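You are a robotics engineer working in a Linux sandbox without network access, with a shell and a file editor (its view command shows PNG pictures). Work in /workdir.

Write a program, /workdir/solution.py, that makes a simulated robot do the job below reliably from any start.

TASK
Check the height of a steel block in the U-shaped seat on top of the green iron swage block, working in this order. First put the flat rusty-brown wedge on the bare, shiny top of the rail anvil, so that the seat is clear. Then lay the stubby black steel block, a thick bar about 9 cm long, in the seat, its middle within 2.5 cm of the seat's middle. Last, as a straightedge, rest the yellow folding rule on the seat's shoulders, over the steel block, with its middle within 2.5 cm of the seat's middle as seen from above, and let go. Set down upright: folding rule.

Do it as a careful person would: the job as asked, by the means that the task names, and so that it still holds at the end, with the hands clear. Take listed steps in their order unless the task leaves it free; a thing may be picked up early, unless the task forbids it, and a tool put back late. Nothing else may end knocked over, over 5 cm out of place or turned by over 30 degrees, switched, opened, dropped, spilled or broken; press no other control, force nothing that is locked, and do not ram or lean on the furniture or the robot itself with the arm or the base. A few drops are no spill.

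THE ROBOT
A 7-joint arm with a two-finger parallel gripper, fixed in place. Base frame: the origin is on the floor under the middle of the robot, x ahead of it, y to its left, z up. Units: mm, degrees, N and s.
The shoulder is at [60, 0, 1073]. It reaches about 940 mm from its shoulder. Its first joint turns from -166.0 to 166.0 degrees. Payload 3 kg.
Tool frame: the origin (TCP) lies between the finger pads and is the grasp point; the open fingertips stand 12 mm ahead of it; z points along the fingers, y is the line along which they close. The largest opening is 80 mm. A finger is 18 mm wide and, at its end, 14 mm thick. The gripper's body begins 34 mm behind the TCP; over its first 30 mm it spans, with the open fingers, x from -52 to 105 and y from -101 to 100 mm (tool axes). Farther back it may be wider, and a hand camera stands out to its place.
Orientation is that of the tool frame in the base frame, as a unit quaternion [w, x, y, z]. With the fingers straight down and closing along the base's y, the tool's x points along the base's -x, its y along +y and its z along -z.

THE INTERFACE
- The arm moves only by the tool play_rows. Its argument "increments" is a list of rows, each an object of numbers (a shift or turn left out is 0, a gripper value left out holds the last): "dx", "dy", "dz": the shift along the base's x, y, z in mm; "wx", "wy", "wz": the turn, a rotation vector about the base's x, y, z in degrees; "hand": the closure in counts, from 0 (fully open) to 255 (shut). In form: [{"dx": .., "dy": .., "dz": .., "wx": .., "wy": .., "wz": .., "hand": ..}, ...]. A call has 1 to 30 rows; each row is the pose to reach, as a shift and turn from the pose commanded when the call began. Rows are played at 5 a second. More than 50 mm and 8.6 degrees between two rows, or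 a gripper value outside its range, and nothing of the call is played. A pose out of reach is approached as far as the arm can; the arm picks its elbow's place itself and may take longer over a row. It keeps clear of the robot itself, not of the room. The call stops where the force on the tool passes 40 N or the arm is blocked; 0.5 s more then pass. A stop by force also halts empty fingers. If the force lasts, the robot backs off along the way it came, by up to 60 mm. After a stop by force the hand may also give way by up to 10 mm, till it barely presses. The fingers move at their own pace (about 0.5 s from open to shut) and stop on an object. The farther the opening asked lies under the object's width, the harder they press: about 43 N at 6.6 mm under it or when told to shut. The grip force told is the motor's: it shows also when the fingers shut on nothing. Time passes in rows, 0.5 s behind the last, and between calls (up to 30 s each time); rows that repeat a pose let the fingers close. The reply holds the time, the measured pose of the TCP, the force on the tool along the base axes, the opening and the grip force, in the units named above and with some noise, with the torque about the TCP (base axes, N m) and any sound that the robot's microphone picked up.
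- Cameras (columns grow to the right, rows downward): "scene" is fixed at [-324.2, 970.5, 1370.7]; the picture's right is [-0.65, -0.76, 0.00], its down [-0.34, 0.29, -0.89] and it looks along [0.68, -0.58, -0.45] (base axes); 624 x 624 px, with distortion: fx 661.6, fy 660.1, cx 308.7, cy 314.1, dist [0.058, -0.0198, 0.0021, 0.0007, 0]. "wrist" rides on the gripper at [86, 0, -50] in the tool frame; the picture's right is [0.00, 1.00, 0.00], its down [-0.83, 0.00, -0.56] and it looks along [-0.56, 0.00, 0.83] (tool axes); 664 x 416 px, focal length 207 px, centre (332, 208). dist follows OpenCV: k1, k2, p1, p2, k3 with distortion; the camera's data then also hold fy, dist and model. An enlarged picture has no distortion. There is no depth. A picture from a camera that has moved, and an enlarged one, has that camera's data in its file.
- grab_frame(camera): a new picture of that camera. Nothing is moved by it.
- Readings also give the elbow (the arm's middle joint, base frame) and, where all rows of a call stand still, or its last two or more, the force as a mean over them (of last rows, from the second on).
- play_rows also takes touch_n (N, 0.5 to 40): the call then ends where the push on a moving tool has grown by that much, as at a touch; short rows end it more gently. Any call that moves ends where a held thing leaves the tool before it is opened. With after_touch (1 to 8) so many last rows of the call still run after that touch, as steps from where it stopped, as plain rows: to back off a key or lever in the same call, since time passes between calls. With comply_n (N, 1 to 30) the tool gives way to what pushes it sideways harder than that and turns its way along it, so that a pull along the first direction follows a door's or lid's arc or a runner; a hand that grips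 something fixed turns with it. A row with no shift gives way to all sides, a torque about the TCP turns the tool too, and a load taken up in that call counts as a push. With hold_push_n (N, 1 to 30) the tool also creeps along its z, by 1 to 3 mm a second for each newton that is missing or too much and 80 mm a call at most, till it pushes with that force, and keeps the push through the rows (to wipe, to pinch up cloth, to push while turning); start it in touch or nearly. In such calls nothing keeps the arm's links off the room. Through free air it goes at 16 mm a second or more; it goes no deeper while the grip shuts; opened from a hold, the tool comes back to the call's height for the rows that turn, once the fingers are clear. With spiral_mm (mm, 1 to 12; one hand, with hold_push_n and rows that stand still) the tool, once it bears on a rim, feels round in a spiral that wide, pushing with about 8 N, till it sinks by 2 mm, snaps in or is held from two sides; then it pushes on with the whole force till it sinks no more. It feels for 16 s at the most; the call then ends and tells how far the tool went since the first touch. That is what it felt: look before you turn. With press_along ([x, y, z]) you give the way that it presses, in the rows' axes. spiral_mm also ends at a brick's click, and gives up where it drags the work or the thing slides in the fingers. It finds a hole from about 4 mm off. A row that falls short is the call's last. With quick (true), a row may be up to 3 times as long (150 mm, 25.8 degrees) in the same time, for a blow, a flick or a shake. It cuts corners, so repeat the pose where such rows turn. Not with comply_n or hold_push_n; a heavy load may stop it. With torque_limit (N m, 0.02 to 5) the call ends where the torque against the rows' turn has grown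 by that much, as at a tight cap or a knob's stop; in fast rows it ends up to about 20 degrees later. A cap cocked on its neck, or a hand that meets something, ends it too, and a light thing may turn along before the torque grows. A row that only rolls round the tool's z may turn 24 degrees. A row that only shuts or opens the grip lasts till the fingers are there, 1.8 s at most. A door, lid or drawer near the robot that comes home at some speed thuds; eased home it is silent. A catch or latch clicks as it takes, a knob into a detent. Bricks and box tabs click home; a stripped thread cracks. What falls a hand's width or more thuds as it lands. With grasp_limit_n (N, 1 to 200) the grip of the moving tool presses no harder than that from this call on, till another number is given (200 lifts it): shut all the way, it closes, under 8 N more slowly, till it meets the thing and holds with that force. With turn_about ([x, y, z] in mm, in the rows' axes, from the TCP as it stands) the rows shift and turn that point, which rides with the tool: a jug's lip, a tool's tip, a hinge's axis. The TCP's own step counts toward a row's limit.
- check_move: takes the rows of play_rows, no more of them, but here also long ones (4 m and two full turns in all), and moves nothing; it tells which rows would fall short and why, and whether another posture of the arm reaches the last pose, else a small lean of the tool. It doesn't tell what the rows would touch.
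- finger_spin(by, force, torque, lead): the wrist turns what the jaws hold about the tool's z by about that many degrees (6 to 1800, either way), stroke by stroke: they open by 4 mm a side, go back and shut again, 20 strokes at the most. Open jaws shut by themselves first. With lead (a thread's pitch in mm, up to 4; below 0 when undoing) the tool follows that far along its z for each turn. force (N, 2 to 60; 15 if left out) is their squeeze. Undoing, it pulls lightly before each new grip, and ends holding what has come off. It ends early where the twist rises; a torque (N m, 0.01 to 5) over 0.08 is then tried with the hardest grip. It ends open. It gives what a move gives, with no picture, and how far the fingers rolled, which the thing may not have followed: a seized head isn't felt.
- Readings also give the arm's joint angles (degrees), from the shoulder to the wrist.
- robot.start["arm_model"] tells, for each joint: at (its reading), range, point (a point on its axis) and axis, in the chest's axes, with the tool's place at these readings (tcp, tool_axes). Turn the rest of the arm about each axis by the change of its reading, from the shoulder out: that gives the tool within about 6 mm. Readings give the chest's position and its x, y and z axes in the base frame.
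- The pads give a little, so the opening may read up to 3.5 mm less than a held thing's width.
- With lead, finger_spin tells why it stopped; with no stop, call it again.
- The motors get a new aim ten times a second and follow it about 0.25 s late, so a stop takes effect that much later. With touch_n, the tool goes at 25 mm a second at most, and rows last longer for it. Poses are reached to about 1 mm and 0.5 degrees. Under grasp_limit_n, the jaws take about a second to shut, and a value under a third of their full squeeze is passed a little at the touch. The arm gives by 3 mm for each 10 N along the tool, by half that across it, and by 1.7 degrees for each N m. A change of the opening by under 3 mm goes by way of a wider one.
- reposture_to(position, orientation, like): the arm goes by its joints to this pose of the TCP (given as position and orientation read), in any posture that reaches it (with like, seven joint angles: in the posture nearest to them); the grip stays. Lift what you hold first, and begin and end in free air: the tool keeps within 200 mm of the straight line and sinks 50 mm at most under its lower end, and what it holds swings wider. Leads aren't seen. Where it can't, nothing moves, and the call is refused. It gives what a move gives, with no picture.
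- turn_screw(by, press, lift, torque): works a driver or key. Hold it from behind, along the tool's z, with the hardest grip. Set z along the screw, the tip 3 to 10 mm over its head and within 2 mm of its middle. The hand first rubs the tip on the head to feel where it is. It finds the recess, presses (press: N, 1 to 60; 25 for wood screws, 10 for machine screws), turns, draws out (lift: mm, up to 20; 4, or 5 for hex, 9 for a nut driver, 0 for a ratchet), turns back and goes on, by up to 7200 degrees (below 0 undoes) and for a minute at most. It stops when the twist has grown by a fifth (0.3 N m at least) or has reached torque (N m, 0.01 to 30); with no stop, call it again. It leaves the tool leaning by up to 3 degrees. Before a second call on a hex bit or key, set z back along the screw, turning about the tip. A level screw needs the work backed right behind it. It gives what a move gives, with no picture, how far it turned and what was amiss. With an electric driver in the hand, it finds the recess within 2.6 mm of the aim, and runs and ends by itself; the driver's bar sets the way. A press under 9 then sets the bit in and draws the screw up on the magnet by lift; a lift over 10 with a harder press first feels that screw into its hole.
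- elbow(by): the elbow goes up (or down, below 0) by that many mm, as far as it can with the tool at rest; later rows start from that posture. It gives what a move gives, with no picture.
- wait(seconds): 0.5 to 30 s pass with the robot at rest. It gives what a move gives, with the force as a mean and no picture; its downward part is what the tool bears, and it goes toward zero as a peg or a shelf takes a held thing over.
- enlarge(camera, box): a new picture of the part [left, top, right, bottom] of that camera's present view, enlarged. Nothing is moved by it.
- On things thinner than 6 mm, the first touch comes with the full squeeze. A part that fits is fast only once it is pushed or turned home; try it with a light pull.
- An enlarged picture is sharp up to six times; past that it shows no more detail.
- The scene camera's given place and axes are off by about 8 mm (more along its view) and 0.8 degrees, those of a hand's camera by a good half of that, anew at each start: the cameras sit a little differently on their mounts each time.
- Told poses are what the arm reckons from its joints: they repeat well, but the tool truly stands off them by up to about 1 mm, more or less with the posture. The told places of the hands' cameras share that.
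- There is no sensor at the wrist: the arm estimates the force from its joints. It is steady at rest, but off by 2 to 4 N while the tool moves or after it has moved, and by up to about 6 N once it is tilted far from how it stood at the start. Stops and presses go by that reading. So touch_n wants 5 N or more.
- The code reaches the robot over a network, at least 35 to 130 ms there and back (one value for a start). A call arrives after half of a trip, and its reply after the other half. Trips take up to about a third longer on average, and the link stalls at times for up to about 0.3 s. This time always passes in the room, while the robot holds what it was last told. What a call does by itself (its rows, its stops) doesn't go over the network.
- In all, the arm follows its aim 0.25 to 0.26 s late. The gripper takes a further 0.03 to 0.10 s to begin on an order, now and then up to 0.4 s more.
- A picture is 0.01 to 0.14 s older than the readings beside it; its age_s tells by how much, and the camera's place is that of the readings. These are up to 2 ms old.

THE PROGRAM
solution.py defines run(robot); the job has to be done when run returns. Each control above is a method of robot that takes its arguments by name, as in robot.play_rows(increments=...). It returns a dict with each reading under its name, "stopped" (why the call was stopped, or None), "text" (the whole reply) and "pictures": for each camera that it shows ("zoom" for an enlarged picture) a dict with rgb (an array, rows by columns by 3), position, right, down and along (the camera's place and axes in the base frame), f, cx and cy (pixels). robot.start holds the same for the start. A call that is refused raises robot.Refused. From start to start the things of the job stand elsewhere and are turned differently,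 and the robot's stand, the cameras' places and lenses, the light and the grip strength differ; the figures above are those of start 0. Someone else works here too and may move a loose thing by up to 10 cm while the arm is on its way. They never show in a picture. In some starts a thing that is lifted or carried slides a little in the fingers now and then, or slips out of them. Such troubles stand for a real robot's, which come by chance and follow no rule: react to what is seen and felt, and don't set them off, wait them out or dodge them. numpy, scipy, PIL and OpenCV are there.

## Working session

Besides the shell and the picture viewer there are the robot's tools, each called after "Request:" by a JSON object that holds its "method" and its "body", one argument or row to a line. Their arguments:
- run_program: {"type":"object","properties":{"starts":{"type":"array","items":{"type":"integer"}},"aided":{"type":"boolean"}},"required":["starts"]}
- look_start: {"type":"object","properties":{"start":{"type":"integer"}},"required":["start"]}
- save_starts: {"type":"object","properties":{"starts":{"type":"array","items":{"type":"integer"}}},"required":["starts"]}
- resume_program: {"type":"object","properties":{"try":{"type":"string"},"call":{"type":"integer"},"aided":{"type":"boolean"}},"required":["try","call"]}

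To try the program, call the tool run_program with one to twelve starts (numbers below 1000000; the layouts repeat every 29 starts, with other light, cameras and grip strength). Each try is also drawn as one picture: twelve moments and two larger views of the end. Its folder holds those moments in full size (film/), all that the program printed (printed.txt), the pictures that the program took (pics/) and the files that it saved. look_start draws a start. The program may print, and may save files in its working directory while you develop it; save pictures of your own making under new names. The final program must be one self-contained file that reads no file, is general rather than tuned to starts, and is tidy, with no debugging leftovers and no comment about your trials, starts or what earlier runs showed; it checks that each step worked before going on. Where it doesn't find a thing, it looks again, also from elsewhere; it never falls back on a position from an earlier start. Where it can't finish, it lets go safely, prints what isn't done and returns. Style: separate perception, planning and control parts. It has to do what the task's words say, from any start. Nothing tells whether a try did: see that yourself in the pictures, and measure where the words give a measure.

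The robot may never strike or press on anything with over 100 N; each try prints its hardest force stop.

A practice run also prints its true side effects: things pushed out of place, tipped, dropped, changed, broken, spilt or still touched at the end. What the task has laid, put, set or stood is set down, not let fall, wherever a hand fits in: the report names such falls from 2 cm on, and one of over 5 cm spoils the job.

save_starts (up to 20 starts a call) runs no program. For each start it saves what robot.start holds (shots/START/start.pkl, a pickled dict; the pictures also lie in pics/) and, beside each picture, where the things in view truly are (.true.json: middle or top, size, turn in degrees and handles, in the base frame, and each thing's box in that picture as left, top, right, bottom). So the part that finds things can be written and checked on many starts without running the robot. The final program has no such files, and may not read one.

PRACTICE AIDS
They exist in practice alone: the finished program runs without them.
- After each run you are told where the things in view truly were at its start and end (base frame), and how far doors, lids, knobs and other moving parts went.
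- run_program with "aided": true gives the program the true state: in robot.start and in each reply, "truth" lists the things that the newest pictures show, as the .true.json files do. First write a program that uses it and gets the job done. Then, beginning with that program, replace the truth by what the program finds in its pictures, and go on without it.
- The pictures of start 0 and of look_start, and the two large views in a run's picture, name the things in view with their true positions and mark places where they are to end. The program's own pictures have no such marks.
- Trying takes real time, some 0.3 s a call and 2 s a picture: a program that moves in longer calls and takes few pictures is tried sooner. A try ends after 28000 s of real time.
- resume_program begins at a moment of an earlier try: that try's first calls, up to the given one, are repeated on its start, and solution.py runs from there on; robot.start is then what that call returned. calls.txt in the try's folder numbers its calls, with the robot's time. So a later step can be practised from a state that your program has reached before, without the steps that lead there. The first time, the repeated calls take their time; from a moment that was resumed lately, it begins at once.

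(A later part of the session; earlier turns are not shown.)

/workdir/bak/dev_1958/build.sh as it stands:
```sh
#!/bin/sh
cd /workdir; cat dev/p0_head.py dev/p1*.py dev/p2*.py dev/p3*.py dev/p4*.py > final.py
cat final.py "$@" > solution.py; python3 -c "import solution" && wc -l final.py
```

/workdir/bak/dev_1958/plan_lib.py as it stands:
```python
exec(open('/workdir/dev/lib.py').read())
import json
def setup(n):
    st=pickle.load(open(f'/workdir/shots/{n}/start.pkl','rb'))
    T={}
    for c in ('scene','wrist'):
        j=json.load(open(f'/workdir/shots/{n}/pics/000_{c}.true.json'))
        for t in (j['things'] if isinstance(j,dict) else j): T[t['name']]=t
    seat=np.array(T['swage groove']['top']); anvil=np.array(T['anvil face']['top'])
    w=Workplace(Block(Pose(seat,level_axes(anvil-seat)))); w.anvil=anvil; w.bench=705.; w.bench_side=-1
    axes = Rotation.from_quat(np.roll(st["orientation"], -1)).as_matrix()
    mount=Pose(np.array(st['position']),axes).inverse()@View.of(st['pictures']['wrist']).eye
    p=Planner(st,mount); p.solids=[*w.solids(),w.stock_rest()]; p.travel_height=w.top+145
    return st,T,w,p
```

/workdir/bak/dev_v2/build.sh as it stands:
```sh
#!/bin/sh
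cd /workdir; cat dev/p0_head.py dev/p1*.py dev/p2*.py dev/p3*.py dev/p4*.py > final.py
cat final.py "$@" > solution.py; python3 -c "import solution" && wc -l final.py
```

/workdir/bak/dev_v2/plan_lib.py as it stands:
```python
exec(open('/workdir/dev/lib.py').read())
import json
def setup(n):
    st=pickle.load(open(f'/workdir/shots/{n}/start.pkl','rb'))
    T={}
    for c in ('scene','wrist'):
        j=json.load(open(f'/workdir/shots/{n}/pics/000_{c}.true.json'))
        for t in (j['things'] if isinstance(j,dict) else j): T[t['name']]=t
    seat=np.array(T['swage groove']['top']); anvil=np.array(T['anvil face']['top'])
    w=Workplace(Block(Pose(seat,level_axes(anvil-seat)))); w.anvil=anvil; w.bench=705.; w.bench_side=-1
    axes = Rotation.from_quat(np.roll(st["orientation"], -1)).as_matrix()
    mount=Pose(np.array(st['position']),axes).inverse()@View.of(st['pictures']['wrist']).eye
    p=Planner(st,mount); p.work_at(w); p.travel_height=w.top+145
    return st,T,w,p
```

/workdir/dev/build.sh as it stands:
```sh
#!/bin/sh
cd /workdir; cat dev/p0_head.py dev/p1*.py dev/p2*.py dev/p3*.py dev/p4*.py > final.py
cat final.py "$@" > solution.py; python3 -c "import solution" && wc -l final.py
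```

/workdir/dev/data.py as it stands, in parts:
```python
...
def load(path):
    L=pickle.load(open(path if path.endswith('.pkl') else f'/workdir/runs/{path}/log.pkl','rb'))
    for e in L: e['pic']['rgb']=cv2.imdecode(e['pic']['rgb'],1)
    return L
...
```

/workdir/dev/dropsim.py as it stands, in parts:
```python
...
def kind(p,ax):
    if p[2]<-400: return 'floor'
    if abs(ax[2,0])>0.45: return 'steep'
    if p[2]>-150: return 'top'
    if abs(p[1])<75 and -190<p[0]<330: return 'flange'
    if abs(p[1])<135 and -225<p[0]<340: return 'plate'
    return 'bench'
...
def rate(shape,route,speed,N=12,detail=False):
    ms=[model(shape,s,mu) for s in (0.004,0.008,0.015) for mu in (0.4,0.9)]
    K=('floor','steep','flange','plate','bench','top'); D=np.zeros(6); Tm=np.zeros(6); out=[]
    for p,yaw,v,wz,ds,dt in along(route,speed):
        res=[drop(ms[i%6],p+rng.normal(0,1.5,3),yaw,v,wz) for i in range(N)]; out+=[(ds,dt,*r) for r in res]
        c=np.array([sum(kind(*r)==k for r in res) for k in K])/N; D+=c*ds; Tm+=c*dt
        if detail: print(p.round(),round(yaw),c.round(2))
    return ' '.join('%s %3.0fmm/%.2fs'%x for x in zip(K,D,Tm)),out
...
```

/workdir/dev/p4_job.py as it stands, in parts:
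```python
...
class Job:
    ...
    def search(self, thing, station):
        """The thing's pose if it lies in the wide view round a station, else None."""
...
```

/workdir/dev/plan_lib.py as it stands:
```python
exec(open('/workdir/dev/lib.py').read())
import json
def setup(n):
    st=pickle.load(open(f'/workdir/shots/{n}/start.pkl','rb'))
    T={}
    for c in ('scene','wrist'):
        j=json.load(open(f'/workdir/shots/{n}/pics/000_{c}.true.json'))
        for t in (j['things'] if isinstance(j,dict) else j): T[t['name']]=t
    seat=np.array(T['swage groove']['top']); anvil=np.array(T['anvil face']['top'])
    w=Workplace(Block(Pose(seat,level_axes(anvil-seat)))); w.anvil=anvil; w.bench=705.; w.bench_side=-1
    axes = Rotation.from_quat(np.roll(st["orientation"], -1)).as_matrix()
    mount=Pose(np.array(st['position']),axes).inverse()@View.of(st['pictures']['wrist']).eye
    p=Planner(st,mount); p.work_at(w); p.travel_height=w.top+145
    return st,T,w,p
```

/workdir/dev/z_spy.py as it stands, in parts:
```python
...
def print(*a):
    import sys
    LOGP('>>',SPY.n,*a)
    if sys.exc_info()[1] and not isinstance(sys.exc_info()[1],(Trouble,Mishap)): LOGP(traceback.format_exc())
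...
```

```bash
cd /workdir; for d in runs/027_*; do echo == $d; grep -v "confirm\|route\|measure\| carry " $d/log.txt | cut -c1-170; done
```

```text
== runs/027_start261
57 57 66 locate wedge 0.69 [ 1.  0. 34.] err [-1.3 -0.9 -0.2 -0.2 -0.   0. ] tilt 2
  stop 64 pick:wedge row 18: F changed by as much as was asked; the co [ 1. -0. 43.]
62 66 88 take True wedge held [-1.7  0.3 10. ] lean 10 open 32.0 w 16.8 8.7 q [ 70   5   4 118 -10  62 -56] room [42.]
  stop 71 pick:wedge  [185. -70. -50.] heard: thud
FALL [186. -69. -60.]
>> 71 The wedge: it slipped out of the fingers.
86 86 113 locate wedge 0.27 [  80.  -63. -264.] err [-130.2  -35.7    5.3   70.6    0.     0. ] tilt 7
95 95 123 locate wedge 0.51 [ 155. -176. -274.] err [ 0.8 -0.1 -5.   0.5 -0.  -0. ] tilt 7
108 108 136 locate wedge 0.52 [ 153. -176. -271.] err [ 0.7 -1.7 -2.1 -0.5 -0.  -0. ] tilt 7
113 117 167 take True wedge held [-5.6 -0.5  8.1] lean 0 open 32.0 w 17.1 11.0 q [  35   86   56   54  -65   66 -117] room [8.]
133 133 195 locate wedge 0.70 [ 217.   -1. -135.] err [-0.1 -0.6  0.4 -0.5 -0.   0. ] tilt 0
RECOVERED
155 155 214 locate steel block 0.70 [  19. -236. -265.] err [-0.6  0.3  1.4 -0.4  0.  -0. ] tilt 0
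160 163 246 take True steel block held [-29.7   0.3   0.9] lean 0 open 48.0 w 24.4 23.0 q [ 35  56  16  90 -22  37 -72] room [57.]
  stop 166 set row 20: F changed by as much as was asked; the co [  0. -39.  15.]
178 178 272 locate steel block 0.67 [  0. -10.  15.] err [-0.1  0.6  2.3 -0.5 -0.   0. ] tilt 0
200 200 293 locate folding rule 0.69 [-233. -473. -265.] err [-0.5 -0.2 -2.3 -0.2 -0.   0. ] tilt 0
213 213 305 locate folding rule 0.77 [-233. -473. -264.] err [-0.8  0.  -1.9 -0.3 -0.  -0. ] tilt 0
213 213 305 scale_outward [-0.  0.  1.] [43, 44, 42, 40]
218 221 334 take True folding rule held [49.6  0.   3.5] lean 0 open 42.5 w 16.8 23.2 q [  27   57    1   83   -2   40 -106] room [59.]
  stop 228 pick:folding rule  [ 43. -86.  73.] heard: thud
FALL [ -7. -86.  70.]
>> 228 The folding rule: it slipped out of the fingers.
252 252 368 locate folding rule 0.72 [  -2. -102. -252.] err [-0.7 -1.7 -4.  -0.1 -6.2 81.9] tilt 94
261 261 383 scale_outward [-1.  -0.1 -0.1] [23, 22, 22, 30]
  stop 266 draw row 20: F changed by as much as was asked; the co [  -4. -106. -223.]
261 268 412 draw_clear folding rule [  -2. -102. -256.] -> [  -0. -111. -248.] tool [ -20. -223. -187.] [-0.2  0.2 -0.9]
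>> 268 The folding rule: it lay too near the rail to be taken.
282 282 426 locate folding rule 0.62 [  -0. -113. -253.] err [ 0.1 -1.8 -4.7  0.1 -7.2 82.6] tilt 87
291 291 441 scale_outward [-1.  -0.1 -0. ] [22, 24, 29, 19]
296 299 466 take True folding rule held [-54.3  -0.1  15.7] lean 18 open 52.0 w 36.4 23.2 q [  8  53  44 115 -32  41 -23] room [4.]
  stop 302 set row 14: F changed by as much as was asked; the co [-67.  -6.  47.]
314 314 492 locate folding rule 0.66 [-11. -13.  45.] err [ 1.4 -1.8 -2.7 -0.7  0.   0. ] tilt 2
314 314 492 scale_outward [ 0. -0.  1.] [44, 44, 45, 44]
RECOVERED
>> 323 Done.
END rusty  [ 217.   -0. -135.] 0 0 stubby [ 1. -8. 13.] 90 1 foldin [-12. -11.  48.] 179 2
== runs/027_start263
57 57 65 locate wedge 0.66 [ 0.  1. 36.] err [-0.3 -0.3  1.6 -0.4 -0.   0. ] tilt 2
  stop 64 pick:wedge row 18: F changed by as much as was asked; the co [-2. -4. 40.]
62 66 92 take True wedge held [-5.2  0.9  4.7] lean 9 open 32.0 w 16.9 8.2 q [ 47  -5   4 132 -11  55 -77] room [39.]
FALL [129. -59. -60.]
>> 71 The wedge: it slipped out of the fingers.
86 86 117 locate wedge 0.55 [ 120. -134. -263.] err [-0.7 -0.2  3.   0.  -0.  -0. ] tilt 0
99 99 129 locate wedge 0.54 [ 120. -135. -264.] err [-1.3 -1.1  1.8 -0.3 -0.  -0. ] tilt 0
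104 108 164 take True wedge held [-6.5 -0.2  8.3] lean 30 open 32.0 w 16.6 10.8 q [40 57  2 83 34 54 50] room [32.]
  stop 112 set row 17: F changed by as much as was asked; the co [ 217.    0. -121.]
124 124 192 locate wedge 0.69 [ 217.   -1. -132.] err [-0.9  1.1  3.6  0.3  0.   0. ] tilt 0
RECOVERED
146 146 211 locate steel block 0.70 [  18. -237. -264.] err [-0.4 -1.4  3.  -0.1  0.  -0. ] tilt 0
>> 151 The steel block: it no longer lies where it was seen.
165 165 252 locate steel block 0.52 [ -64. -219. -265.] err [-1.1 -1.1  2.5 -0.  -0.   0. ] tilt 0
178 178 262 locate steel block 0.69 [ -64. -219. -265.] err [-1.2 -1.1  1.9  0.   0.  -0. ] tilt 0
183 186 297 take True steel block held [28.8  0.4  7.5] lean 9 open 48.0 w 24.5 27.7 q [25 50  1 97 13 38 53] room [63.]
>> 188 The steel block: it slipped out of the fingers.
203 203 318 locate steel block 0.67 [  31. -215. -264.] err [-1.6 -0.2  3.5 -0.1 -0.   0. ] tilt 0
208 211 351 take True steel block held [27.  -0.5 14. ] lean 20 open 48.0 w 24.5 28.1 q [33 69  2 58  8 71 26] room [41.]
>> 213 The steel block: it slipped out of the fingers.
228 228 368 locate steel block 0.58 [  49. -222. -264.] err [-1.1  0.2  3.2  0.2 -0.   0. ] tilt 90
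233 236 397 take True steel block held [30.2  0.3  7.6] lean 10 open 48.0 w 25.9 28.0 q [ 17  70  30  65 -28  61  40] room [41.]
>> 237 The steel block: it slipped out of the fingers.
252 252 413 locate steel block 0.59 [  43. -225. -265.] err [-0.7  0.   2.3  0.5 -0.  -0. ] tilt 90
257 260 443 take True steel block held [29.5  0.3  7.7] lean 10 open 48.0 w 25.9 28.0 q [ 16  69  29  67 -27  60  42] room [45.]
  stop 263 set row 20: F changed by as much as was asked; the co [  0. -44.  16.]
275 275 467 locate steel block 0.56 [  1. -13.  15.] err [-0.4 -0.9  3.5 -0.8 -0.   0. ] tilt 90
297 297 489 locate folding rule 0.71 [-236. -472. -263.] err [-0.5 -0.6  0.4  0.  -0.  -0. ] tilt 0
310 310 500 locate folding rule 0.67 [-236. -472. -263.] err [-0.9 -0.7  0.2  0.  -0.  -0. ] tilt 0
310 310 500 scale_outward [-0. -0.  1.] [38, 37, 32, 34]
315 318 526 take True folding rule held [49.   0.6 13.3] lean 10 open 42.5 w 16.9 27.3 q [  15   74    2   52  -14   50 -112] room [74.]
  stop 325 pick:folding rule  [ 76. -86.  74.] heard: thud
FALL [ 26. -86.  70.]
>> 325 The folding rule: it slipped out of the fingers.
349 349 560 locate folding rule 0.70 [  29.  -87. -249.] err [ 0.5 -1.4 -1.4  0.3 -4.1 73. ] tilt 104
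358 358 573 scale_outward [-1.   0.  -0.3] [22, 23, 25, 30]
  stop 363 draw row 20: F changed by as much as was asked; the co [  29.  -95. -218.]
358 365 600 draw_clear folding rule [  29.  -87. -249.] -> [  32.  -89. -249.] tool [  27. -238. -224.] [-0.6 -0.  -0.8]
>> 365 The folding rule: it lay too near the rail to be taken.
379 379 613 locate folding rule 0.58 [  33.  -93. -251.] err [ 1.  -3.6 -1.9  0.2 -0.  90. ] tilt 115
388 388 626 scale_outward [-1.  0.  0.] [19, 25, 21, 21]
  stop 393 draw row 17: F changed by as much as was asked; the co [  32. -107. -223.]
388 394 649 draw_clear folding rule [  33.  -93. -251.] -> [  33.  -85. -249.] tool [  31. -147. -164.] [-0.6 -0.  -0.8]
>> 394 The folding rule: it lay too near the rail to be taken.
408 408 661 locate folding rule 0.60 [  34.  -88. -254.] err [ 0.6 -2.7 -4.7  0.5 -4.2 81.2] tilt 109
417 417 674 scale_outward [-1.   0.   0.1] [21, 23, 25, 28]
  stop 422 draw row 19: F changed by as much as was asked; the co [  33.  -98. -219.]
417 424 701 draw_clear folding rule [  34.  -88. -254.] -> [  33.  -85. -249.] tool [  32. -234. -234.] [-0.6 -0.  -0.8]
>> 424 The folding rule: it lay too near the rail to be taken.
438 438 714 locate folding rule 0.62 [  34.  -88. -255.] err [ 0.8 -2.9 -5.7 -0.2 -3.4 84.4] tilt 109
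447 447 727 scale_outward [-1.  -0.   0.1] [22, 21, 24, 27]
  stop 452 draw row 18: F changed by as much as was asked; the co [  33. -101. -221.]
447 454 754 draw_clear folding rule [  34.  -88. -255.] -> [  33.  -85. -249.] tool [  33. -232. -241.] [-0.6 -0.  -0.8]
>> 454 The folding rule: it lay too near the rail to be taken.
468 468 767 locate folding rule 0.59 [  34.  -88. -255.] err [ 1.  -3.  -6.3 -0.1 -3.3 84.7] tilt 109
477 477 780 scale_outward [-1.  -0.   0.1] [20, 20, 23, 28]
  stop 482 draw row 18: F changed by as much as was asked; the co [  34. -100. -221.]
477 484 807 draw_clear folding rule [  34.  -88. -255.] -> [  33.  -85. -249.] tool [  32. -232. -240.] [-0.6 -0.  -0.8]
>> 484 The folding rule: it lay too near the rail to be taken.
>> 485 The folding rule: the arm fell short (out of reach).
>> 485 Stopped: too many attempts went wrong.
>> 486 Not done: rest the folding rule upright on the seat's shoulders.
END rusty  [ 216.    0. -136.] 180 0 stubby [ -0. -13.  12.] 90 90 foldin [  33.  -85. -249.] 179 109
== runs/027_start266
57 57 66 locate wedge 0.68 [ 1. -0. 35.] err [ 0.  -0.5  1.5 -0.3 -0.   0. ] tilt 2
62 66 89 take True wedge held [-1.6 -0.   6.5] lean 9 open 32.0 w 16.6 8.3 q [ 62   6   0 117 -11  60 -68] room [40.]
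  stop 71 pick:wedge  [147. -51. -53.] heard: thud
FALL [147. -52. -60.]
>> 71 The wedge: it slipped out of the fingers.
86 86 113 locate wedge 0.69 [ 123.  -82. -262.] err [-0.5  1.2  4.3 -0.7 -0.  -0. ] tilt 0
LOST the hand can't get at the wedge
99 99 128 locate steel block 0.64 [  18. -236. -266.] err [ 1.1  1.   2.  -0.2  0.  -0. ] tilt 0
104 107 163 take True steel block held [26.3 -0.1 13.2] lean 19 open 48.0 w 24.4 31.7 q [38 64  0 70 26 52 66] room [71.]
  stop 110 set row 15: F changed by as much as was asked; the co [  1. -43.  15.]
122 122 188 locate steel block 0.59 [  1. -13.  14.] err [ 0.5  0.3  3.1 -0.3 -0.  -0. ] tilt 0
144 144 209 locate folding rule 0.66 [-235. -472. -263.] err [ 0.2  1.1  0.4 -0.1 -0.   0. ] tilt 0
144 144 209 scale_outward [0. 0. 1.] [36, 38, 33, 35]
149 152 238 take True folding rule held [49.3  0.3 13.6] lean 10 open 42.5 w 16.8 32.1 q [  23   74    2   51  -15   52 -103] room [77.]
  stop 159 pick:folding rule  [ 68. -71.  75.] heard: thud
FALL [ 17. -71.  70.]
>> 159 The folding rule: it slipped out of the fingers.
183 183 274 locate folding rule 0.40 [   6. -132. -257.] err [-0.3 -1.4 -3.5 -0.1 -9.2 80.4] tilt 96
196 196 286 locate folding rule 0.41 [   7. -132. -256.] err [ 0.2 -1.2 -2.1 -0.  -9.2 80.4] tilt 96
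205 205 302 scale_outward [-0.9  0.4 -0. ] [29, 31, 9, 14]
210 213 329 take True folding rule held [55.8 -0.4  6. ] lean 19 open 52.0 w 35.6 32.1 q [ 20  74  44  67 -32  67  -5] room [20.]
  stop 220 set row 14: F changed by as much as was asked; the co [60. -7. 49.]
232 232 363 locate folding rule 0.75 [-3.  4. 46.] err [ 0.1 -0.4 -0.5  0.1  2.1 -2.2] tilt 178
232 232 363 scale_outward [ 0.  0. -1.] [3, 3, 3, 3]
>> 232 The folding rule: it doesn't lie in its place.
241 241 376 locate folding rule 0.73 [-2.  4. 46.] err [ 1.4  0.1 -0.6  0.1  0.  -0. ] tilt 178
241 241 376 scale_outward [ 0.  0. -1.] [3, 3, 3, 3]
246 249 425 take True folding rule held [-89.5   0.3   4.3] lean 90 open 52.0 w 33.7 31.6 q [ 34  37   1  90  45 132 -56] room [19.]
  REFUSED reposture_to it found no way there; nothing moved [336.0201684494844, 543.7744168343164, 1278.1855974290856] [  15.   61.   70.   53.   36.  118. -176.]
  stop 255 set row 15: F changed by as much as was asked; the co [87. -4. 46.]
>> 258 The folding rule: the arm fell short (out of reach).
268 268 458 locate folding rule 0.68 [-0.  4. 45.] err [-0.1 -1.5 -1.  -0.1  0.  -0. ] tilt 2
268 268 458 scale_outward [-0. -0.  1.] [39, 38, 38, 38]
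273 276 479 take True folding rule held [-0.2  0.   4.9] lean 9 open 42.5 w 16.9 9.8 q [ 59   0   0 127   8  46 -39] room [57.]
  stop 279 set row 12: F changed by as much as was asked; the co [-4. -1. 50.]
291 291 499 locate folding rule 0.61 [-3.  1. 45.] err [-0.5 -1.3 -1.5  0.3  0.  -0.1] tilt 2
291 291 499 scale_outward [-0. -0.  1.] [38, 41, 36, 39]
309 309 518 locate steel block 0.22 [-83.  58.  47.] err [67.2 82.8 35.7 36.2 -0.  -0. ] tilt 1
318 318 528 locate steel block 0.29 [-262.   66. -271.] err [  74.4  262.3 -282.2  -72.6    0.     0. ] tilt 1
331 331 542 locate steel block 0.15 [-262.   70. -273.] err [  78.5  262.4 -284.3  -73.    -0.     0. ] tilt 1
331 331 542 locate steel block 0.20 [-51. 136. -94.] err [ 145.1   51.5 -105.3   -4.     0.     0. ] tilt 1
341 341 555 locate steel block 0.19 [-39.  92.  42.] err [101.2  39.3  30.2   0.2  -0.   -0. ] tilt 1
350 350 565 locate steel block 0.33 [ 159.   -1. -135.] err [   8.3 -158.4 -146.1  -65.9   -0.     0. ] tilt 1
359 359 575 locate steel block 0.44 [ -26. -604. -256.] err [-594.7   26.2 -267.7   40.7   -0.    -0. ] tilt 1
359 359 575 locate steel block 0.26 [ 312. -292. -268.] err [-283.  -311.4 -278.8  -34.1    0.     0. ] tilt 1
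368 368 589 locate steel block 0.19 [ 286.   91. -272.] err [ 100.3 -286.  -283.8  -55.3    0.     0. ] tilt 1
377 377 601 locate steel block 0.17 [-113.  -87. -269.] err [ -78.3  113.6 -280.    85.7   -0.     0. ] tilt 1
386 386 612 locate steel block 0.30 [ 163.   -1. -136.] err [   8.3 -162.5 -147.4  -66.8   -0.     0. ] tilt 1
395 395 623 locate steel block 0.34 [ 157.   -1. -135.] err [   7.9 -157.2 -146.1  -66.5    0.     0. ] tilt 1
395 395 623 locate steel block 0.30 [ 236.   -4. -125.] err [   4.9 -235.9 -136.6  -73.9   -0.     0. ] tilt 1
404 404 633 locate steel block 0.28 [ 237.   -4. -121.] err [   4.9 -236.3 -132.1  -73.9   -0.     0. ] tilt 1
413 413 646 locate steel block 0.16 [-160.  -52. -266.] err [ -43.5  160.6 -277.3   20.8   -0.     0. ] tilt 1
422 422 660 locate steel block 0.31 [ 227.   -2. -133.] err [   6.9 -226.4 -144.2   87.5   -0.    -0. ] tilt 1
431 431 672 locate steel block 0.28 [ 236.   -3. -122.] err [   5.9 -235.2 -133.6  -73.4   -0.    -0. ] tilt 1
431 431 672 locate steel block 0.25 [261.  33. -95.] err [  41.9 -260.9 -106.6  -87.5    0.     0. ] tilt 1
  REFUSED reposture_to it found no way there; nothing moved [-273.2747342591081, 438.13364748413466, 1160.6855974290856] [ 130.  -16.    0.  132.  -28.   36. -131.]
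  REFUSED reposture_to it found no way there; nothing moved [-273.2747342591081, 438.13364748413466, 1160.6855974290856] [ 130.  -16.    0.  132.  -28.   36. -131.]
  REFUSED reposture_to it found no way there; nothing moved [-288.26138583064784, 438.2378363907348, 1160.6855974290856] [ 135.  -10.    0.  124.  -36.   51. -106.]
  REFUSED reposture_to it found no way there; nothing moved [-191.4281832588789, 538.4240541565222, 1166.1259894386922] [ 115.   -5.    6.  118.  -34.   50. -111.]
  REFUSED reposture_to it found no way there; nothing moved [-323.624961074645, 480.9825042347441, 1160.6855974290856] [137.  29.   0.  65. -24. 111. -46.]
  REFUSED reposture_to it found no way there; nothing moved [-323.624961074645, 480.9825042347441, 1160.6855974290856] [137.  29.   0.  65. -24. 111. -46.]
  REFUSED reposture_to it found no way there; nothing moved [-302.308597017945, 443.46147865590467, 1160.6855974290856] [139.  -3.   0. 113. -37.  67. -87.]
  REFUSED reposture_to it found no way there; nothing moved [-257.02425127883, 520.3173730705157, 1165.463127790572] [125.   6.   5. 101. -33.  73. -84.]
  REFUSED reposture_to it found no way there; nothing moved [-259.15625366227425, 443.1614786559046, 1160.6855974290856] [ 126.  -18.    0.  137.   -7.   27. -169.]
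  REFUSED reposture_to it found no way there; nothing moved [-248.21071894167932, 519.8386154532072, 1160.6855974290856] [ 119.   -2.    5.  113.  -18.   54. -125.]
  REFUSED reposture_to it found no way there; nothing moved [-321.12516238291556, 466.20544136163494, 1160.6855974290856] [139.  17.   0.  84. -29.  96. -59.]
  REFUSED reposture_to it found no way there; nothing moved [-261.8269189415555, 532.9155706041593, 1160.6855974290856] [126.  16.   5.  86. -29.  88. -70.]
433 433 678 locate steel block 0.00
>> 433 Stopped: the steel block wasn't found.
>> 433 Not done: lay the steel block in the seat.
END rusty  [ 124.  -83. -267.] 1 0 stubby [ 0. -9. 11.] 90 1 foldin [-3. -1. 46.] 0 2
== runs/027_start271
57 57 62 locate wedge 0.61 [ 1.  0. 35.] err [-0.3 -0.   1.6 -0.3 -0.   0. ] tilt 2
62 66 86 take True wedge held [-1.3 -0.2  7.2] lean 9 open 32.0 w 16.5 8.4 q [-22  -9  -1 135 -11  58 -62] room [40.]
  stop 71 pick:wedge  [102. -59. -53.] heard: thud
FALL [103. -59. -60.]
>> 71 The wedge: it slipped out of the fingers.
86 86 109 locate wedge 0.31 [ 179.  -64. -263.] err [-50.4 185.8  13.6  39.1  -0.   -0. ] tilt 0
95 95 119 locate wedge 0.58 [ 107. -242. -278.] err [-1.6  0.4 -0.7  0.6  0.   0. ] tilt 0
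108 108 132 locate wedge 0.54 [ 107. -242. -275.] err [-1.8  0.   1.5  0.1  0.   0. ] tilt 0
113 117 163 take True wedge held [6.3 0.5 8.1] lean 0 open 32.0 w 16.5 10.4 q [ -74   67   42   85  -55   50 -157] room [49.]
  stop 120 set row 16: F changed by as much as was asked; the co [ 211.    0. -127.]
132 132 189 locate wedge 0.61 [ 217.    1. -135.] err [-1.2  0.6  2.2 -0.9 -0.   0. ] tilt 0
RECOVERED
154 154 207 locate steel block 0.72 [  20. -236. -264.] err [-0.1  0.6  3.6 -0.2  0.  -0. ] tilt 0
159 162 242 take True steel block held [29.4  0.2  7.5] lean 10 open 48.0 w 24.3 28.5 q [-47  47  -1 104  22  31  68] room [71.]
  stop 165 set row 21: F changed by as much as was asked; the co [  0. -44.  16.]
177 177 270 locate steel block 0.65 [  1. -13.  15.] err [ 0.7 -0.2  3.8 -0.7  0.  -0. ] tilt 4
199 199 290 locate folding rule 0.64 [-232. -473. -264.] err [ 0.5  0.7  0.2 -0.1  0.   0. ] tilt 0
199 199 290 scale_outward [-0. -0.  1.] [38, 40, 36, 38]
204 207 323 take True folding rule held [23.3  0.2  8.9] lean 9 open 42.5 w 16.8 16.4 q [ -70   55   -1   89  -15   33 -104] room [53.]
  stop 214 pick:folding rule  [ 43. -84.  75.] heard: thud
FALL [ 18. -83.  70.]
>> 214 The folding rule: it slipped out of the fingers.
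238 238 357 locate folding rule 0.70 [  20. -108. -252.] err [ 0.5  0.6 -1.8  0.4 -5.7 72.3] tilt 72
247 247 372 scale_outward [-0.1  0.9 -0.3] [19, 23, 16, 20]
  stop 252 draw row 21: F changed by as much as was asked; the co [  20. -114. -219.]
247 254 397 draw_clear folding rule [  20. -108. -254.] -> [  21. -120. -249.] tool [  19. -250. -205.] [ 0.   0.6 -0.8]
>> 254 The folding rule: it lay too near the rail to be taken.
268 268 409 locate folding rule 0.77 [  21. -121. -250.] err [-0.1 -0.3 -1.5 -0.3 -6.4 77.7] tilt 81
277 277 422 scale_outward [-0.1  1.  -0.2] [25, 19, 31, 24]
  stop 282 draw row 21: F changed by as much as was asked; the co [  21. -127. -222.]
  stop 283 draw row 15: F passed its limit at 40 N (the readings  [  21. -211. -261.]
277 284 447 draw_clear folding rule [  21. -121. -254.] -> [  22. -114. -250.] tool [  20. -250. -203.] [ 0.   0.6 -0.8]
>> 284 The folding rule: it lay too near the rail to be taken.
298 298 460 locate folding rule 0.75 [  21. -114. -252.] err [-0.7  0.3 -2.7  0.5 -5.9 77.7] tilt 81
307 307 472 scale_outward [-0.1  1.  -0.2] [22, 26, 22, 24]
  stop 312 draw row 20: F changed by as much as was asked; the co [  22. -122. -221.]
307 314 497 draw_clear folding rule [  21. -114. -255.] -> [  22. -110. -251.] tool [  20. -252. -206.] [-0.   0.6 -0.8]
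>> 314 The folding rule: it lay too near the rail to be taken.
328 328 509 locate folding rule 0.76 [  22. -111. -252.] err [ 0.  -0.2 -1.4 -0.  -5.5 80.6] tilt 81
337 337 523 scale_outward [-0.1  1.  -0.1] [20, 31, 17, 19]
  stop 342 draw row 19: F changed by as much as was asked; the co [  22. -119. -222.]
  stop 343 draw row 16: F passed its limit at 40 N (the readings  [  22. -211. -261.]
337 344 548 draw_clear folding rule [  22. -111. -257.] -> [  23. -108. -251.] tool [  21. -250. -204.] [ 0.   0.6 -0.8]
>> 344 The folding rule: it lay too near the rail to be taken.
358 358 559 locate folding rule 0.78 [  23. -109. -253.] err [-0.2 -0.4 -2.   0.1 -5.2 79. ] tilt 82
367 367 572 scale_outward [-0.1  1.  -0.2] [20, 24, 21, 18]
  stop 372 draw row 19: F changed by as much as was asked; the co [  23. -119. -222.]
367 374 598 draw_clear folding rule [  23. -109. -257.] -> [  24. -108. -251.] tool [  21. -253. -206.] [-0.   0.6 -0.8]
>> 374 The folding rule: it lay too near the rail to be taken.
388 388 610 locate folding rule 0.79 [  23. -108. -253.] err [-0.7  0.6 -2.2  0.2 -5.2 81.3] tilt 83
397 397 624 scale_outward [-0.1  1.  -0.1] [21, 21, 20, 21]
  stop 402 draw row 19: F changed by as much as was asked; the co [  23. -118. -222.]
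397 404 649 draw_clear folding rule [  23. -108. -258.] -> [  24. -108. -251.] tool [  21. -254. -206.] [ 0.   0.6 -0.8]
>> 404 The folding rule: it lay too near the rail to be taken.
>> 404 Stopped: too many attempts went wrong.
>> 405 Not done: rest the folding rule upright on the seat's shoulders.
END rusty  [ 219.    1. -137.] 0 0 stubby [  1. -14.  11.] 90 4 foldin [  24. -108. -251.] 3 83
```

```bash
cd /workdir; cp dev/z_plate.py /tmp/z_plate.py; cp -r dev bak/dev_rake; cp bak/dev_v2/p*.py dev/; sed -i '/draw_clear/d' dev/z_plate.py; dev/build.sh; grep -n "confirm" runs/027_start266/log.txt | cut -c1-120; for d in runs/022_*; do python3 - $d <<'E'
import sys,re
L=open(sys.argv[1]+'/log.txt').read().split('\n'); out=[]
for i,l in enumerate(L):
    if l.startswith('FALL'):
        s=None
        for m in L[i+1:]:
            if m.startswith('FALL') or ' take ' in m: break
            k=re.search(r'locate wedge (0\.\d+) \[(.*?)\]',m)
            if k and float(k[1])>0.43: s=' '.join(k[2].replace('.','').split())
        out.append(l[5:]+': '+str(s))
print(sys.argv[1][-8:],' | '.join(out))
E
done
```

```text
1610 final.py
3:62 62 79 confirm wedge 1 0.58 err [ 0.  -0.7  1.5  0.1 -0.   0. ] tilt 2
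13:104 104 156 confirm steel block 1 0.61 err [ 1.1  0.2 -0.6 -0.2  0.  -0. ] tilt 0
19:131 131 197 confirm steel block 4 0.58 err [ 0.5  0.3  3.1 -0.3 -0.  -0. ] tilt 0
22:149 149 231 confirm folding rule 1 0.60 err [ 0.2  0.4 -0.4 -0.1 -0.   0. ] tilt 0
29:170 170 264 confirm steel block 4 0.60 err [ 0.5  0.1  3.1 -0.4 -0.  -0. ] tilt 0
33:210 210 321 confirm folding rule 1 0.61 err [  0.2   0.5   0.3   0.2  -9.2 -80.4] tilt 96
43:246 246 417 confirm folding rule 1 0.53 err [ 1.4 -0.9 -0.6  1.1  0.   0. ] tilt 178
52:273 273 470 confirm folding rule 1 0.21 NO err [-0.1 -1.5 -1.  -0.1  0.  -0. ] tilt 2
59:300 300 510 confirm steel block 4 0.16 NO err [-4.5 -0.5  3.1 -0.3 -0.  -0. ] tilt 1
start174 92: 114 2 -99 | 130: 110 1 -100 | 140: 174 -1 -136
start176 67: 151 -3 -115 | 134: 182 -3 -132 | 62: 157 1 -118
start177 112: 113 -3 -100
start178 77: 149 -2 -118 | 128: 148 -2 -117 | 136: 160 -2 -120
start179 48: 166 -3 -133 | 122: 167 -1 -133 | 135: 213 -1 -134
start183 125: 148 -1 -118 | 127: 111 -3 -99 | 100: 154 1 -120
start185 100: 148 -6 -119 | 84: 157 -4 -118
start186 92: 151 -1 -118 | 114: 149 0 -117 | 117: 168 2 -136
start189 67: 109 -1 -100 | 73: 338 117 -265
start191 69: 160 -0 -118 | 81: 13 -98 -264
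```

```bash
cd /workdir; sed -n 66,73p runs/026_start26/calls.txt; grep -n "take\|route\|carry" runs/026_start26/log.txt | head -3; echo; grep -h -A4 "wedge: it slipped" runs/021_start101/log.txt runs/020_start131/log.txt runs/020_start31/log.txt runs/020_start46/log.txt runs/020_start119/log.txt runs/021_start157/log.txt runs/023_start214/log.txt runs/017_start101/log.txt runs/021_start31/log.txt runs/020_start101/log.txt| grep -v confirm | cut -c1-130; OMP_NUM_THREADS=1 python3 dev/mc.py 0 2 5 10 12 | grep wedge; ls runs/025_start26/pics | sed -n 40,60p
```

```text
66 85.5 s play_rows
67 87.7 s play_rows
68 89.4 s play_rows
69 93.6 s play_rows
70 97.5 s play_rows
71 98.9 s play_rows
72 100.9 s play_rows
73 103.4 s play_rows
4:63 67 87 take True wedge held [-4.3 -0.6  2.9] lean 9 open 32.0 w 16.7 8.6 q [ 70   5   3 119 -10  61 -57] room [38.]
5:  route 16
6:67 69 93 carry [ 214.    1. -120.] q [ 76  57   2  54  -4  79 -14] slide [ 0.4  0.4 -1.3] tilt 2

>> 70 The wedge: it slipped out of the fingers.
81 81 101 locate wedge 0.10 [124.  42.   1.] err [ 123.5 -547.2  935.4   -1.2    0.     0. ] tilt 81
90 90 111 locate wedge 0.28 [ 203.  -65. -260.] err [ 184.1 -664.4  674.7  -11.2    0.     0. ] tilt 81
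103 103 122 locate wedge 0.30 [  80.  -64. -260.] err [  63.5 -644.5  674.5   -9.3    0.     0. ] tilt 81
103 103 122 locate wedge 0.19 [ 258.   63. -271.] err [ 259.1 -547.2  663.4  -17.     0.     0. ] tilt 81
--
>> 69 The wedge: it slipped out of the fingers.
80 80 107 locate wedge 0.25 [ 225.  -41. -150.] err [-60.  159.4 116.1  -6.6  -0.   -0. ] tilt 0
89 89 117 locate wedge 0.50 [ 148.  112. -264.] err [ 0.5 -1.5  2.1  0.3  0.   0. ] tilt 0
102 102 128 locate wedge 0.62 [ 149.  112. -265.] err [ 0.1 -1.5  1.   0.3  0.   0. ] tilt 0
--
>> 116 The wedge: it slipped out of the fingers.
127 127 178 locate wedge 0.20 [  59.   39. -103.] err [-304.8 -102.7  172.3  -20.4   -0.    -0. ] tilt 0
136 136 188 locate wedge 0.43 [ 338.  200. -278.] err [ 0.5  1.3 -1.9 -1.7 -0.   0. ] tilt 0
149 149 200 locate wedge 0.62 [ 337.  200. -274.] err [-0.1  1.9  2.  -0.  -0.   0. ] tilt 0
>> 149 Stopped: the hand can't get at it.
--
>> 69 The wedge: it slipped out of the fingers.
80 80 104 locate wedge 0.22 [ 193.  -41. -140.] err [130.9 -31.9 -85.5 -10.   -0.    0. ] tilt 89
89 89 114 locate wedge 0.26 [ 207.  -65. -269.] err [ 144.7  -55.8 -214.5   -8.1   -0.    -0. ] tilt 89
99 99 125 locate wedge 0.16 [-33.  -7.  30.] err [-95.3   2.6  85.2  87.6   0.   -0. ] tilt 89
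108 108 135 locate wedge 0.18 [ 240.  -41. -141.] err [177.8 -32.1 -86.3 -11.5  -0.    0. ] tilt 89
--
>> 69 The wedge: it slipped out of the fingers.
80 80 104 locate wedge 0.59 [ 197.  -15. -136.] err [-0.5 -1.   0.6  0.   0.  -0. ] tilt 0
89 89 113 locate wedge 0.63 [ 197.  -15. -136.] err [-0.1 -0.7  0.4  0.4  0.   0. ] tilt 0
94 99 138 take True wedge held [ 0.3 -0.6  8. ] lean 0 open 32.0 w 16.6 9.8 q [ 68  40   0  93   0  48 -84] room [17.]
--
>> 69 The wedge: it slipped out of the fingers.
80 80 99 locate wedge 0.25 [ 158.  -40. -141.] err [-441.8  541.7  842.5   54.6    0.     0. ] tilt 178
89 89 109 locate wedge 0.24 [ 276.  -62. -270.] err [-521.3  451.8  712.9   74.1    0.     0. ] tilt 178
99 99 121 locate wedge 0.17 [-38.  -4.   7.] err [-309.9  691.5  989.9  -34.7    0.    -0. ] tilt 178
108 108 131 locate wedge 0.25 [ 164.  -36. -119.] err [-441.5  535.3  864.7   58.6    0.     0. ] tilt 178
--
>> 69 The wedge: it slipped out of the fingers.
80 80 107 locate wedge 0.23 [ 159.  -41. -140.] err [ 145.  -126.2  131.6   56.8    0.    -0. ] tilt 171
89 89 116 locate wedge 0.65 [ 203.  149. -278.] err [-1.7  2.4 -6.   0.4 -0.   0. ] tilt 171
102 102 127 locate wedge 0.66 [ 202.  147. -267.] err [-0.5  0.4  5.4  0.4 -0.   0. ] tilt 171
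--
>> 68 The wedge: it slipped out of the fingers.
79 79 109 locate wedge 0.21 [ 253.  -37. -134.] err [108.   75.8 133.1  -4.8  -0.   -0. ] tilt 178
88 88 119 locate wedge 0.57 [ 150. -121. -266.] err [-0.7 -0.9  0.7  0.4 -0.   0. ] tilt 178
101 101 131 locate wedge 0.62 [ 150. -121. -264.] err [-0.7 -0.9  2.6 -0.6 -0.   0. ] tilt 178
--
>> 67 The wedge: it slipped out of the fingers.
78 78 93 locate wedge 0.09 [-38. -44.   1.] err [-278.6 -308.2  278.2  -55.4   -0.    -0. ] tilt 178
87 87 103 locate wedge 0.18 [ 165.  -38. -143.] err [-391.3 -138.9  134.6  -58.2    0.    -0. ] tilt 178
97 97 113 locate wedge 0.12 [ 93. -29.  -4.] err [-360.3 -204.9  273.8  -62.     0.     0. ] tilt 178
106 106 123 locate wedge 0.16 [ 218.  -42. -107.] err [-415.2  -91.4  170.2  -54.4   -0.     0. ] tilt 178
--
>> 68 The wedge: it slipped out of the fingers.
79 79 99 locate wedge 0.70 [-2. 19.  5.] err [-0.9  0.6  1.1 -1.1  0.  -0. ] tilt 11
84 89 125 take True wedge held [37.6  0.1  1.2] lean 0 open 32.0 w 16.9 19.9 q [  54  -10    1  142    0   47 -129] room [20.]
89 89 125 carrying SWING
--
>> 69 The wedge: it slipped out of the fingers.
80 80 97 locate wedge 0.52 [-1.  2. 36.] err [-0.5  0.1  1.1 -2.  -0.   0. ] tilt 2
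  stop 88 pick:wedge row 2: the force on the tool  [-3. -1. 41.]
85 90 116 take True wedge held [-3.3 -0.4  5.8] lean 0 open 32.0 w 16.6 8.5 q [ 18   4   2 120   0  56 -71] room [45.]
0 wedge [-4.2  0.   6.7] lean 10 skew [0. 0. 0.] 32 2.7+0.1s [-1 -1 41] [-1 -1 61] [-1 -1 61] [86 2 61] [217  0 -83] rows 17
2 wedge [-6.9  0.   4.7] lean 10 skew [0. 0. 0.] 32 6.7+1.1s [-4 -4 40] [-4 -4 60] [-4 -4 60] [94 -2 60] [214  0 -84] rows 17
5 wedge [-1.5  0.   8.7] lean 10 skew [0. 0. 0.] 32 2.6+0.1s [ 0 1 43] [ 0 1 63] [ 0 1 63] [89 5 63] [220  0 -81] rows 17
10 wedge [-1.5  0.   8.7] lean 10 skew [0. 0. 0.] 32 2.2+0.1s [ 0 0 43] [ 0 0 63] [ 0 0 63] [99 0 63] [220  0 -81] rows 17
12 wedge [-6.9  0.   4.7] lean 10 skew [0. 0. 0.] 32 5.7+1.0s [-4 -3 40] [-4 -3 60] [-4 -3 60] [94 -2 60] [214  0 -84] rows 17
050_zoom.png
052_zoom.json
052_zoom.png
053_zoom.json
053_zoom.png
055_zoom.json
055_zoom.png
056_zoom.json
056_zoom.png
061_zoom.json
061_zoom.png
063_zoom.json
063_zoom.png
066_zoom.json
066_zoom.png
068_zoom.json
068_zoom.png
075_zoom.json
075_zoom.png
089_zoom.json
089_zoom.png
```

```bash
cd /workdir; cat > dev/t11.py <<'E'
import sys; sys.path.insert(0,'/workdir/dev')
import dropsim as D, numpy as np, pickle
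res=[r for k in ('A0','A-25') for r in pickle.load(open(f'/workdir/dev/res_{k}.pkl','rb')) if r[1] in('plate','flange','bench') and abs(r[5][2,2])>0.7]
P=np.array([r[3][:2] for r in res]); N=np.array([r[2]=='NONE' for r in res],float)
def bad(p,ax):
    k=D.kind(p,ax)
    if k=='floor' or np.abs(p).max()>2000: return 1,0
    if k=='top': return 0,0
    if k=='steep': return 0,0.6
    w=np.exp(-.5*(((P-p[:2])/[50,22])**2).sum(1)); far=np.linalg.norm(p[:2]-[-430,260])>850
    return 0,(w@N+0.3*(0.9 if far else 0.1))/(w.sum()+0.3)
S=[(0,0,34,43),(0,0,54,43),(0,0,54,0)]; E=[(218,0,-137,0)]
routes={'A0':S+[(94,0,54,0),(218,0,-92,0)]+E}
for b in (20,40,70):
    routes['one%d'%b]=S+[(94,-b,54,0),(218,0,-92,0)]+E
    routes['two%d'%b]=S+[(94,-b,54,0),(200,-b,-100,0),(218,0,-110,0)]+E
routes['side']=S+[(40,-170,54,0),(170,-150,-110,0),(218,0,-110,0)]+E
routes['early40']=S[:2]+[(0,-40,54,43),(94,-40,54,0),(200,-40,-100,0),(218,0,-110,0)]+E
m0,d0=D.model,D.drop
H={'calm':(1,.7,.03,1.5),'kick':(1,.7,.2,12),'slick':(.25,.7,.05,4),'spin':(1,.4,.08,20)}
for h in sys.argv[1:]:
  f,damp,kick,spin=H[h]
  D.model=lambda s,a,b:m0(s,a,b*f,damp)
  D.drop=lambda m,p,yaw,v,wz:d0(m,p,yaw,v,wz,kick,spin)
  for k,r in routes.items():
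    s,out=D.rate('wedge',r,200,18); L=sum(o[0] for o in out)/18; B=sum(o[0]*np.array(bad(*o[2:])) for o in out)/18
    top=sum(o[0] for o in out if D.kind(*o[2:])=='top')/18
    print('%-6s %-8s len %3.0f top %3.0f floor %3.0f none %3.0f sum %3.0f share %.2f'%(h,k,L,top,*B,B.sum(),B.sum()/L),flush=True)
E
export OMP_NUM_THREADS=1; timeout 560 python3 dev/t11.py calm kick > /tmp/h1.txt 2>&1 & timeout 560 python3 dev/t11.py slick spin > /tmp/h2.txt 2>&1; wait; grep -hv WARN /tmp/h1.txt /tmp/h2.txt | grep .
```

```text
calm   A0       len 351 top 269 floor   5 none  37 sum  41 share 0.12
calm   one20    len 354 top 256 floor   3 none  31 sum  34 share 0.10
calm   two20    len 359 top 241 floor   2 none  37 sum  38 share 0.11
calm   one40    len 363 top 225 floor   1 none  31 sum  32 share 0.09
calm   two40    len 381 top 119 floor   2 none  71 sum  73 share 0.19
calm   one70    len 386 top 203 floor   1 none  48 sum  49 share 0.13
calm   two70    len 424 top 116 floor   2 none  94 sum  95 share 0.22
calm   side     len 589 top 104 floor   2 none  87 sum  89 share 0.15
calm   early40  len 413 top  90 floor   3 none  79 sum  82 share 0.20
kick   A0       len 351 top 161 floor  28 none  54 sum  82 share 0.23
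kick   one20    len 354 top 164 floor  17 none  53 sum  70 share 0.20
kick   two20    len 359 top 156 floor  17 none  54 sum  70 share 0.20
kick   one40    len 363 top 141 floor  13 none  58 sum  71 share 0.19
kick   two40    len 381 top 123 floor  13 none  68 sum  81 share 0.21
kick   one70    len 386 top 138 floor  11 none  57 sum  68 share 0.18
kick   two70    len 424 top  91 floor   6 none  83 sum  89 share 0.21
kick   side     len 589 top  83 floor   8 none 102 sum 110 share 0.19
kick   early40  len 413 top 111 floor   8 none  69 sum  77 share 0.19
slick  A0       len 351 top 280 floor  14 none  29 sum  44 share 0.12
slick  one20    len 354 top 245 floor   8 none  44 sum  52 share 0.15
slick  two20    len 359 top 217 floor  10 none  60 sum  70 share 0.20
slick  one40    len 363 top 206 floor   5 none  64 sum  69 share 0.19
slick  two40    len 381 top 107 floor   6 none 120 sum 126 share 0.33
slick  one70    len 386 top 175 floor   3 none  76 sum  79 share 0.20
slick  two70    len 424 top  97 floor   7 none 117 sum 123 share 0.29
slick  side     len 589 top  89 floor   6 none  91 sum  97 share 0.16
slick  early40  len 413 top  90 floor   3 none 126 sum 128 share 0.31
spin   A0       len 351 top 170 floor  42 none  44 sum  86 share 0.25
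spin   one20    len 354 top 171 floor  15 none  46 sum  62 share 0.18
spin   two20    len 359 top 146 floor  12 none  52 sum  65 share 0.18
spin   one40    len 363 top 140 floor  18 none  53 sum  71 share 0.20
spin   two40    len 381 top  93 floor   7 none  66 sum  73 share 0.19
spin   one70    len 386 top 129 floor   9 none  60 sum  69 share 0.18
spin   two70    len 424 top  78 floor   7 none  82 sum  89 share 0.21
spin   side     len 589 top  75 floor   6 none  95 sum 100 share 0.17
spin   early40  len 413 top  83 floor   5 none  63 sum  68 share 0.17
```

```bash
cd /workdir; python3 - <<'E'
s=open('dev/t11.py').read()
i=s.index("routes={'A0'"); j=s.index("m0,d0=")
s=s[:i]+'''routes={'A0':S+[(94,0,54,0),(218,0,-92,0)]+E,'one25':S+[(94,-25,54,0),(218,0,-92,0)]+E,
'knee0':S+[(110,0,54,0),(125,0,-75,0),(218,0,-112,0)]+E,
'knee15':S+[(110,-20,54,0),(125,-10,-75,0),(218,0,-112,0)]+E,
'near25':S+[(94,-25,54,0),(185,0,-92,0),(185,0,-137,0)],
'early25':S[:2]+[(0,-12,54,0),(94,-25,54,0),(218,-5,-92,0)]+E,
'lowend':S+[(94,-25,54,0),(218,0,-120,0)]+E}
'''+s[j:]
s=s.replace("D.rate('wedge',r,200,18)","D.rate('wedge',r,200,36)").replace('/18','/36')
open('dev/t12.py','w').write(s)
E
export OMP_NUM_THREADS=1; timeout 560 python3 dev/t12.py calm kick > /tmp/h1.txt 2>&1 & timeout 560 python3 dev/t12.py slick spin > /tmp/h2.txt 2>&1; wait; grep -hv WARN /tmp/h1.txt /tmp/h2.txt | grep .
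```

```text
calm   A0       len 351 top 268 floor   3 none  38 sum  41 share 0.12
calm   one25    len 355 top 249 floor   1 none  33 sum  34 share 0.10
calm   knee0    len 385 top 233 floor   6 none  77 sum  83 share 0.22
calm   knee15   len 388 top 210 floor   1 none  77 sum  78 share 0.20
calm   near25   len 336 top 221 floor   2 none  38 sum  40 share 0.12
calm   early25  len 365 top 251 floor   3 none  31 sum  34 share 0.09
calm   lowend   len 349 top 233 floor   3 none  36 sum  39 share 0.11
kick   A0       len 351 top 162 floor  28 none  56 sum  84 share 0.24
kick   one25    len 355 top 158 floor  23 none  49 sum  72 share 0.20
kick   knee0    len 385 top 169 floor  32 none  68 sum 100 share 0.26
kick   knee15   len 388 top 161 floor  25 none  64 sum  88 share 0.23
kick   near25   len 336 top 143 floor  20 none  55 sum  75 share 0.22
kick   early25  len 365 top 165 floor  19 none  53 sum  72 share 0.20
kick   lowend   len 349 top 148 floor  17 none  51 sum  68 share 0.20
slick  A0       len 351 top 274 floor  15 none  33 sum  48 share 0.14
slick  one25    len 355 top 241 floor   8 none  50 sum  57 share 0.16
slick  knee0    len 385 top 285 floor  19 none  43 sum  62 share 0.16
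slick  knee15   len 388 top 254 floor  11 none  61 sum  72 share 0.19
slick  near25   len 336 top 218 floor  10 none  51 sum  61 share 0.18
slick  early25  len 365 top 242 floor   7 none  50 sum  57 share 0.16
slick  lowend   len 349 top 225 floor  11 none  55 sum  66 share 0.19
spin   A0       len 351 top 173 floor  39 none  45 sum  83 share 0.24
spin   one25    len 355 top 159 floor  19 none  48 sum  67 share 0.19
spin   knee0    len 385 top 191 floor  35 none  53 sum  88 share 0.23
spin   knee15   len 388 top 173 floor  23 none  53 sum  77 share 0.20
spin   near25   len 336 top 145 floor  23 none  46 sum  69 share 0.21
spin   early25  len 365 top 157 floor  15 none  50 sum  64 share 0.18
spin   lowend   len 349 top 154 floor  16 none  50 sum  66 share 0.19
```

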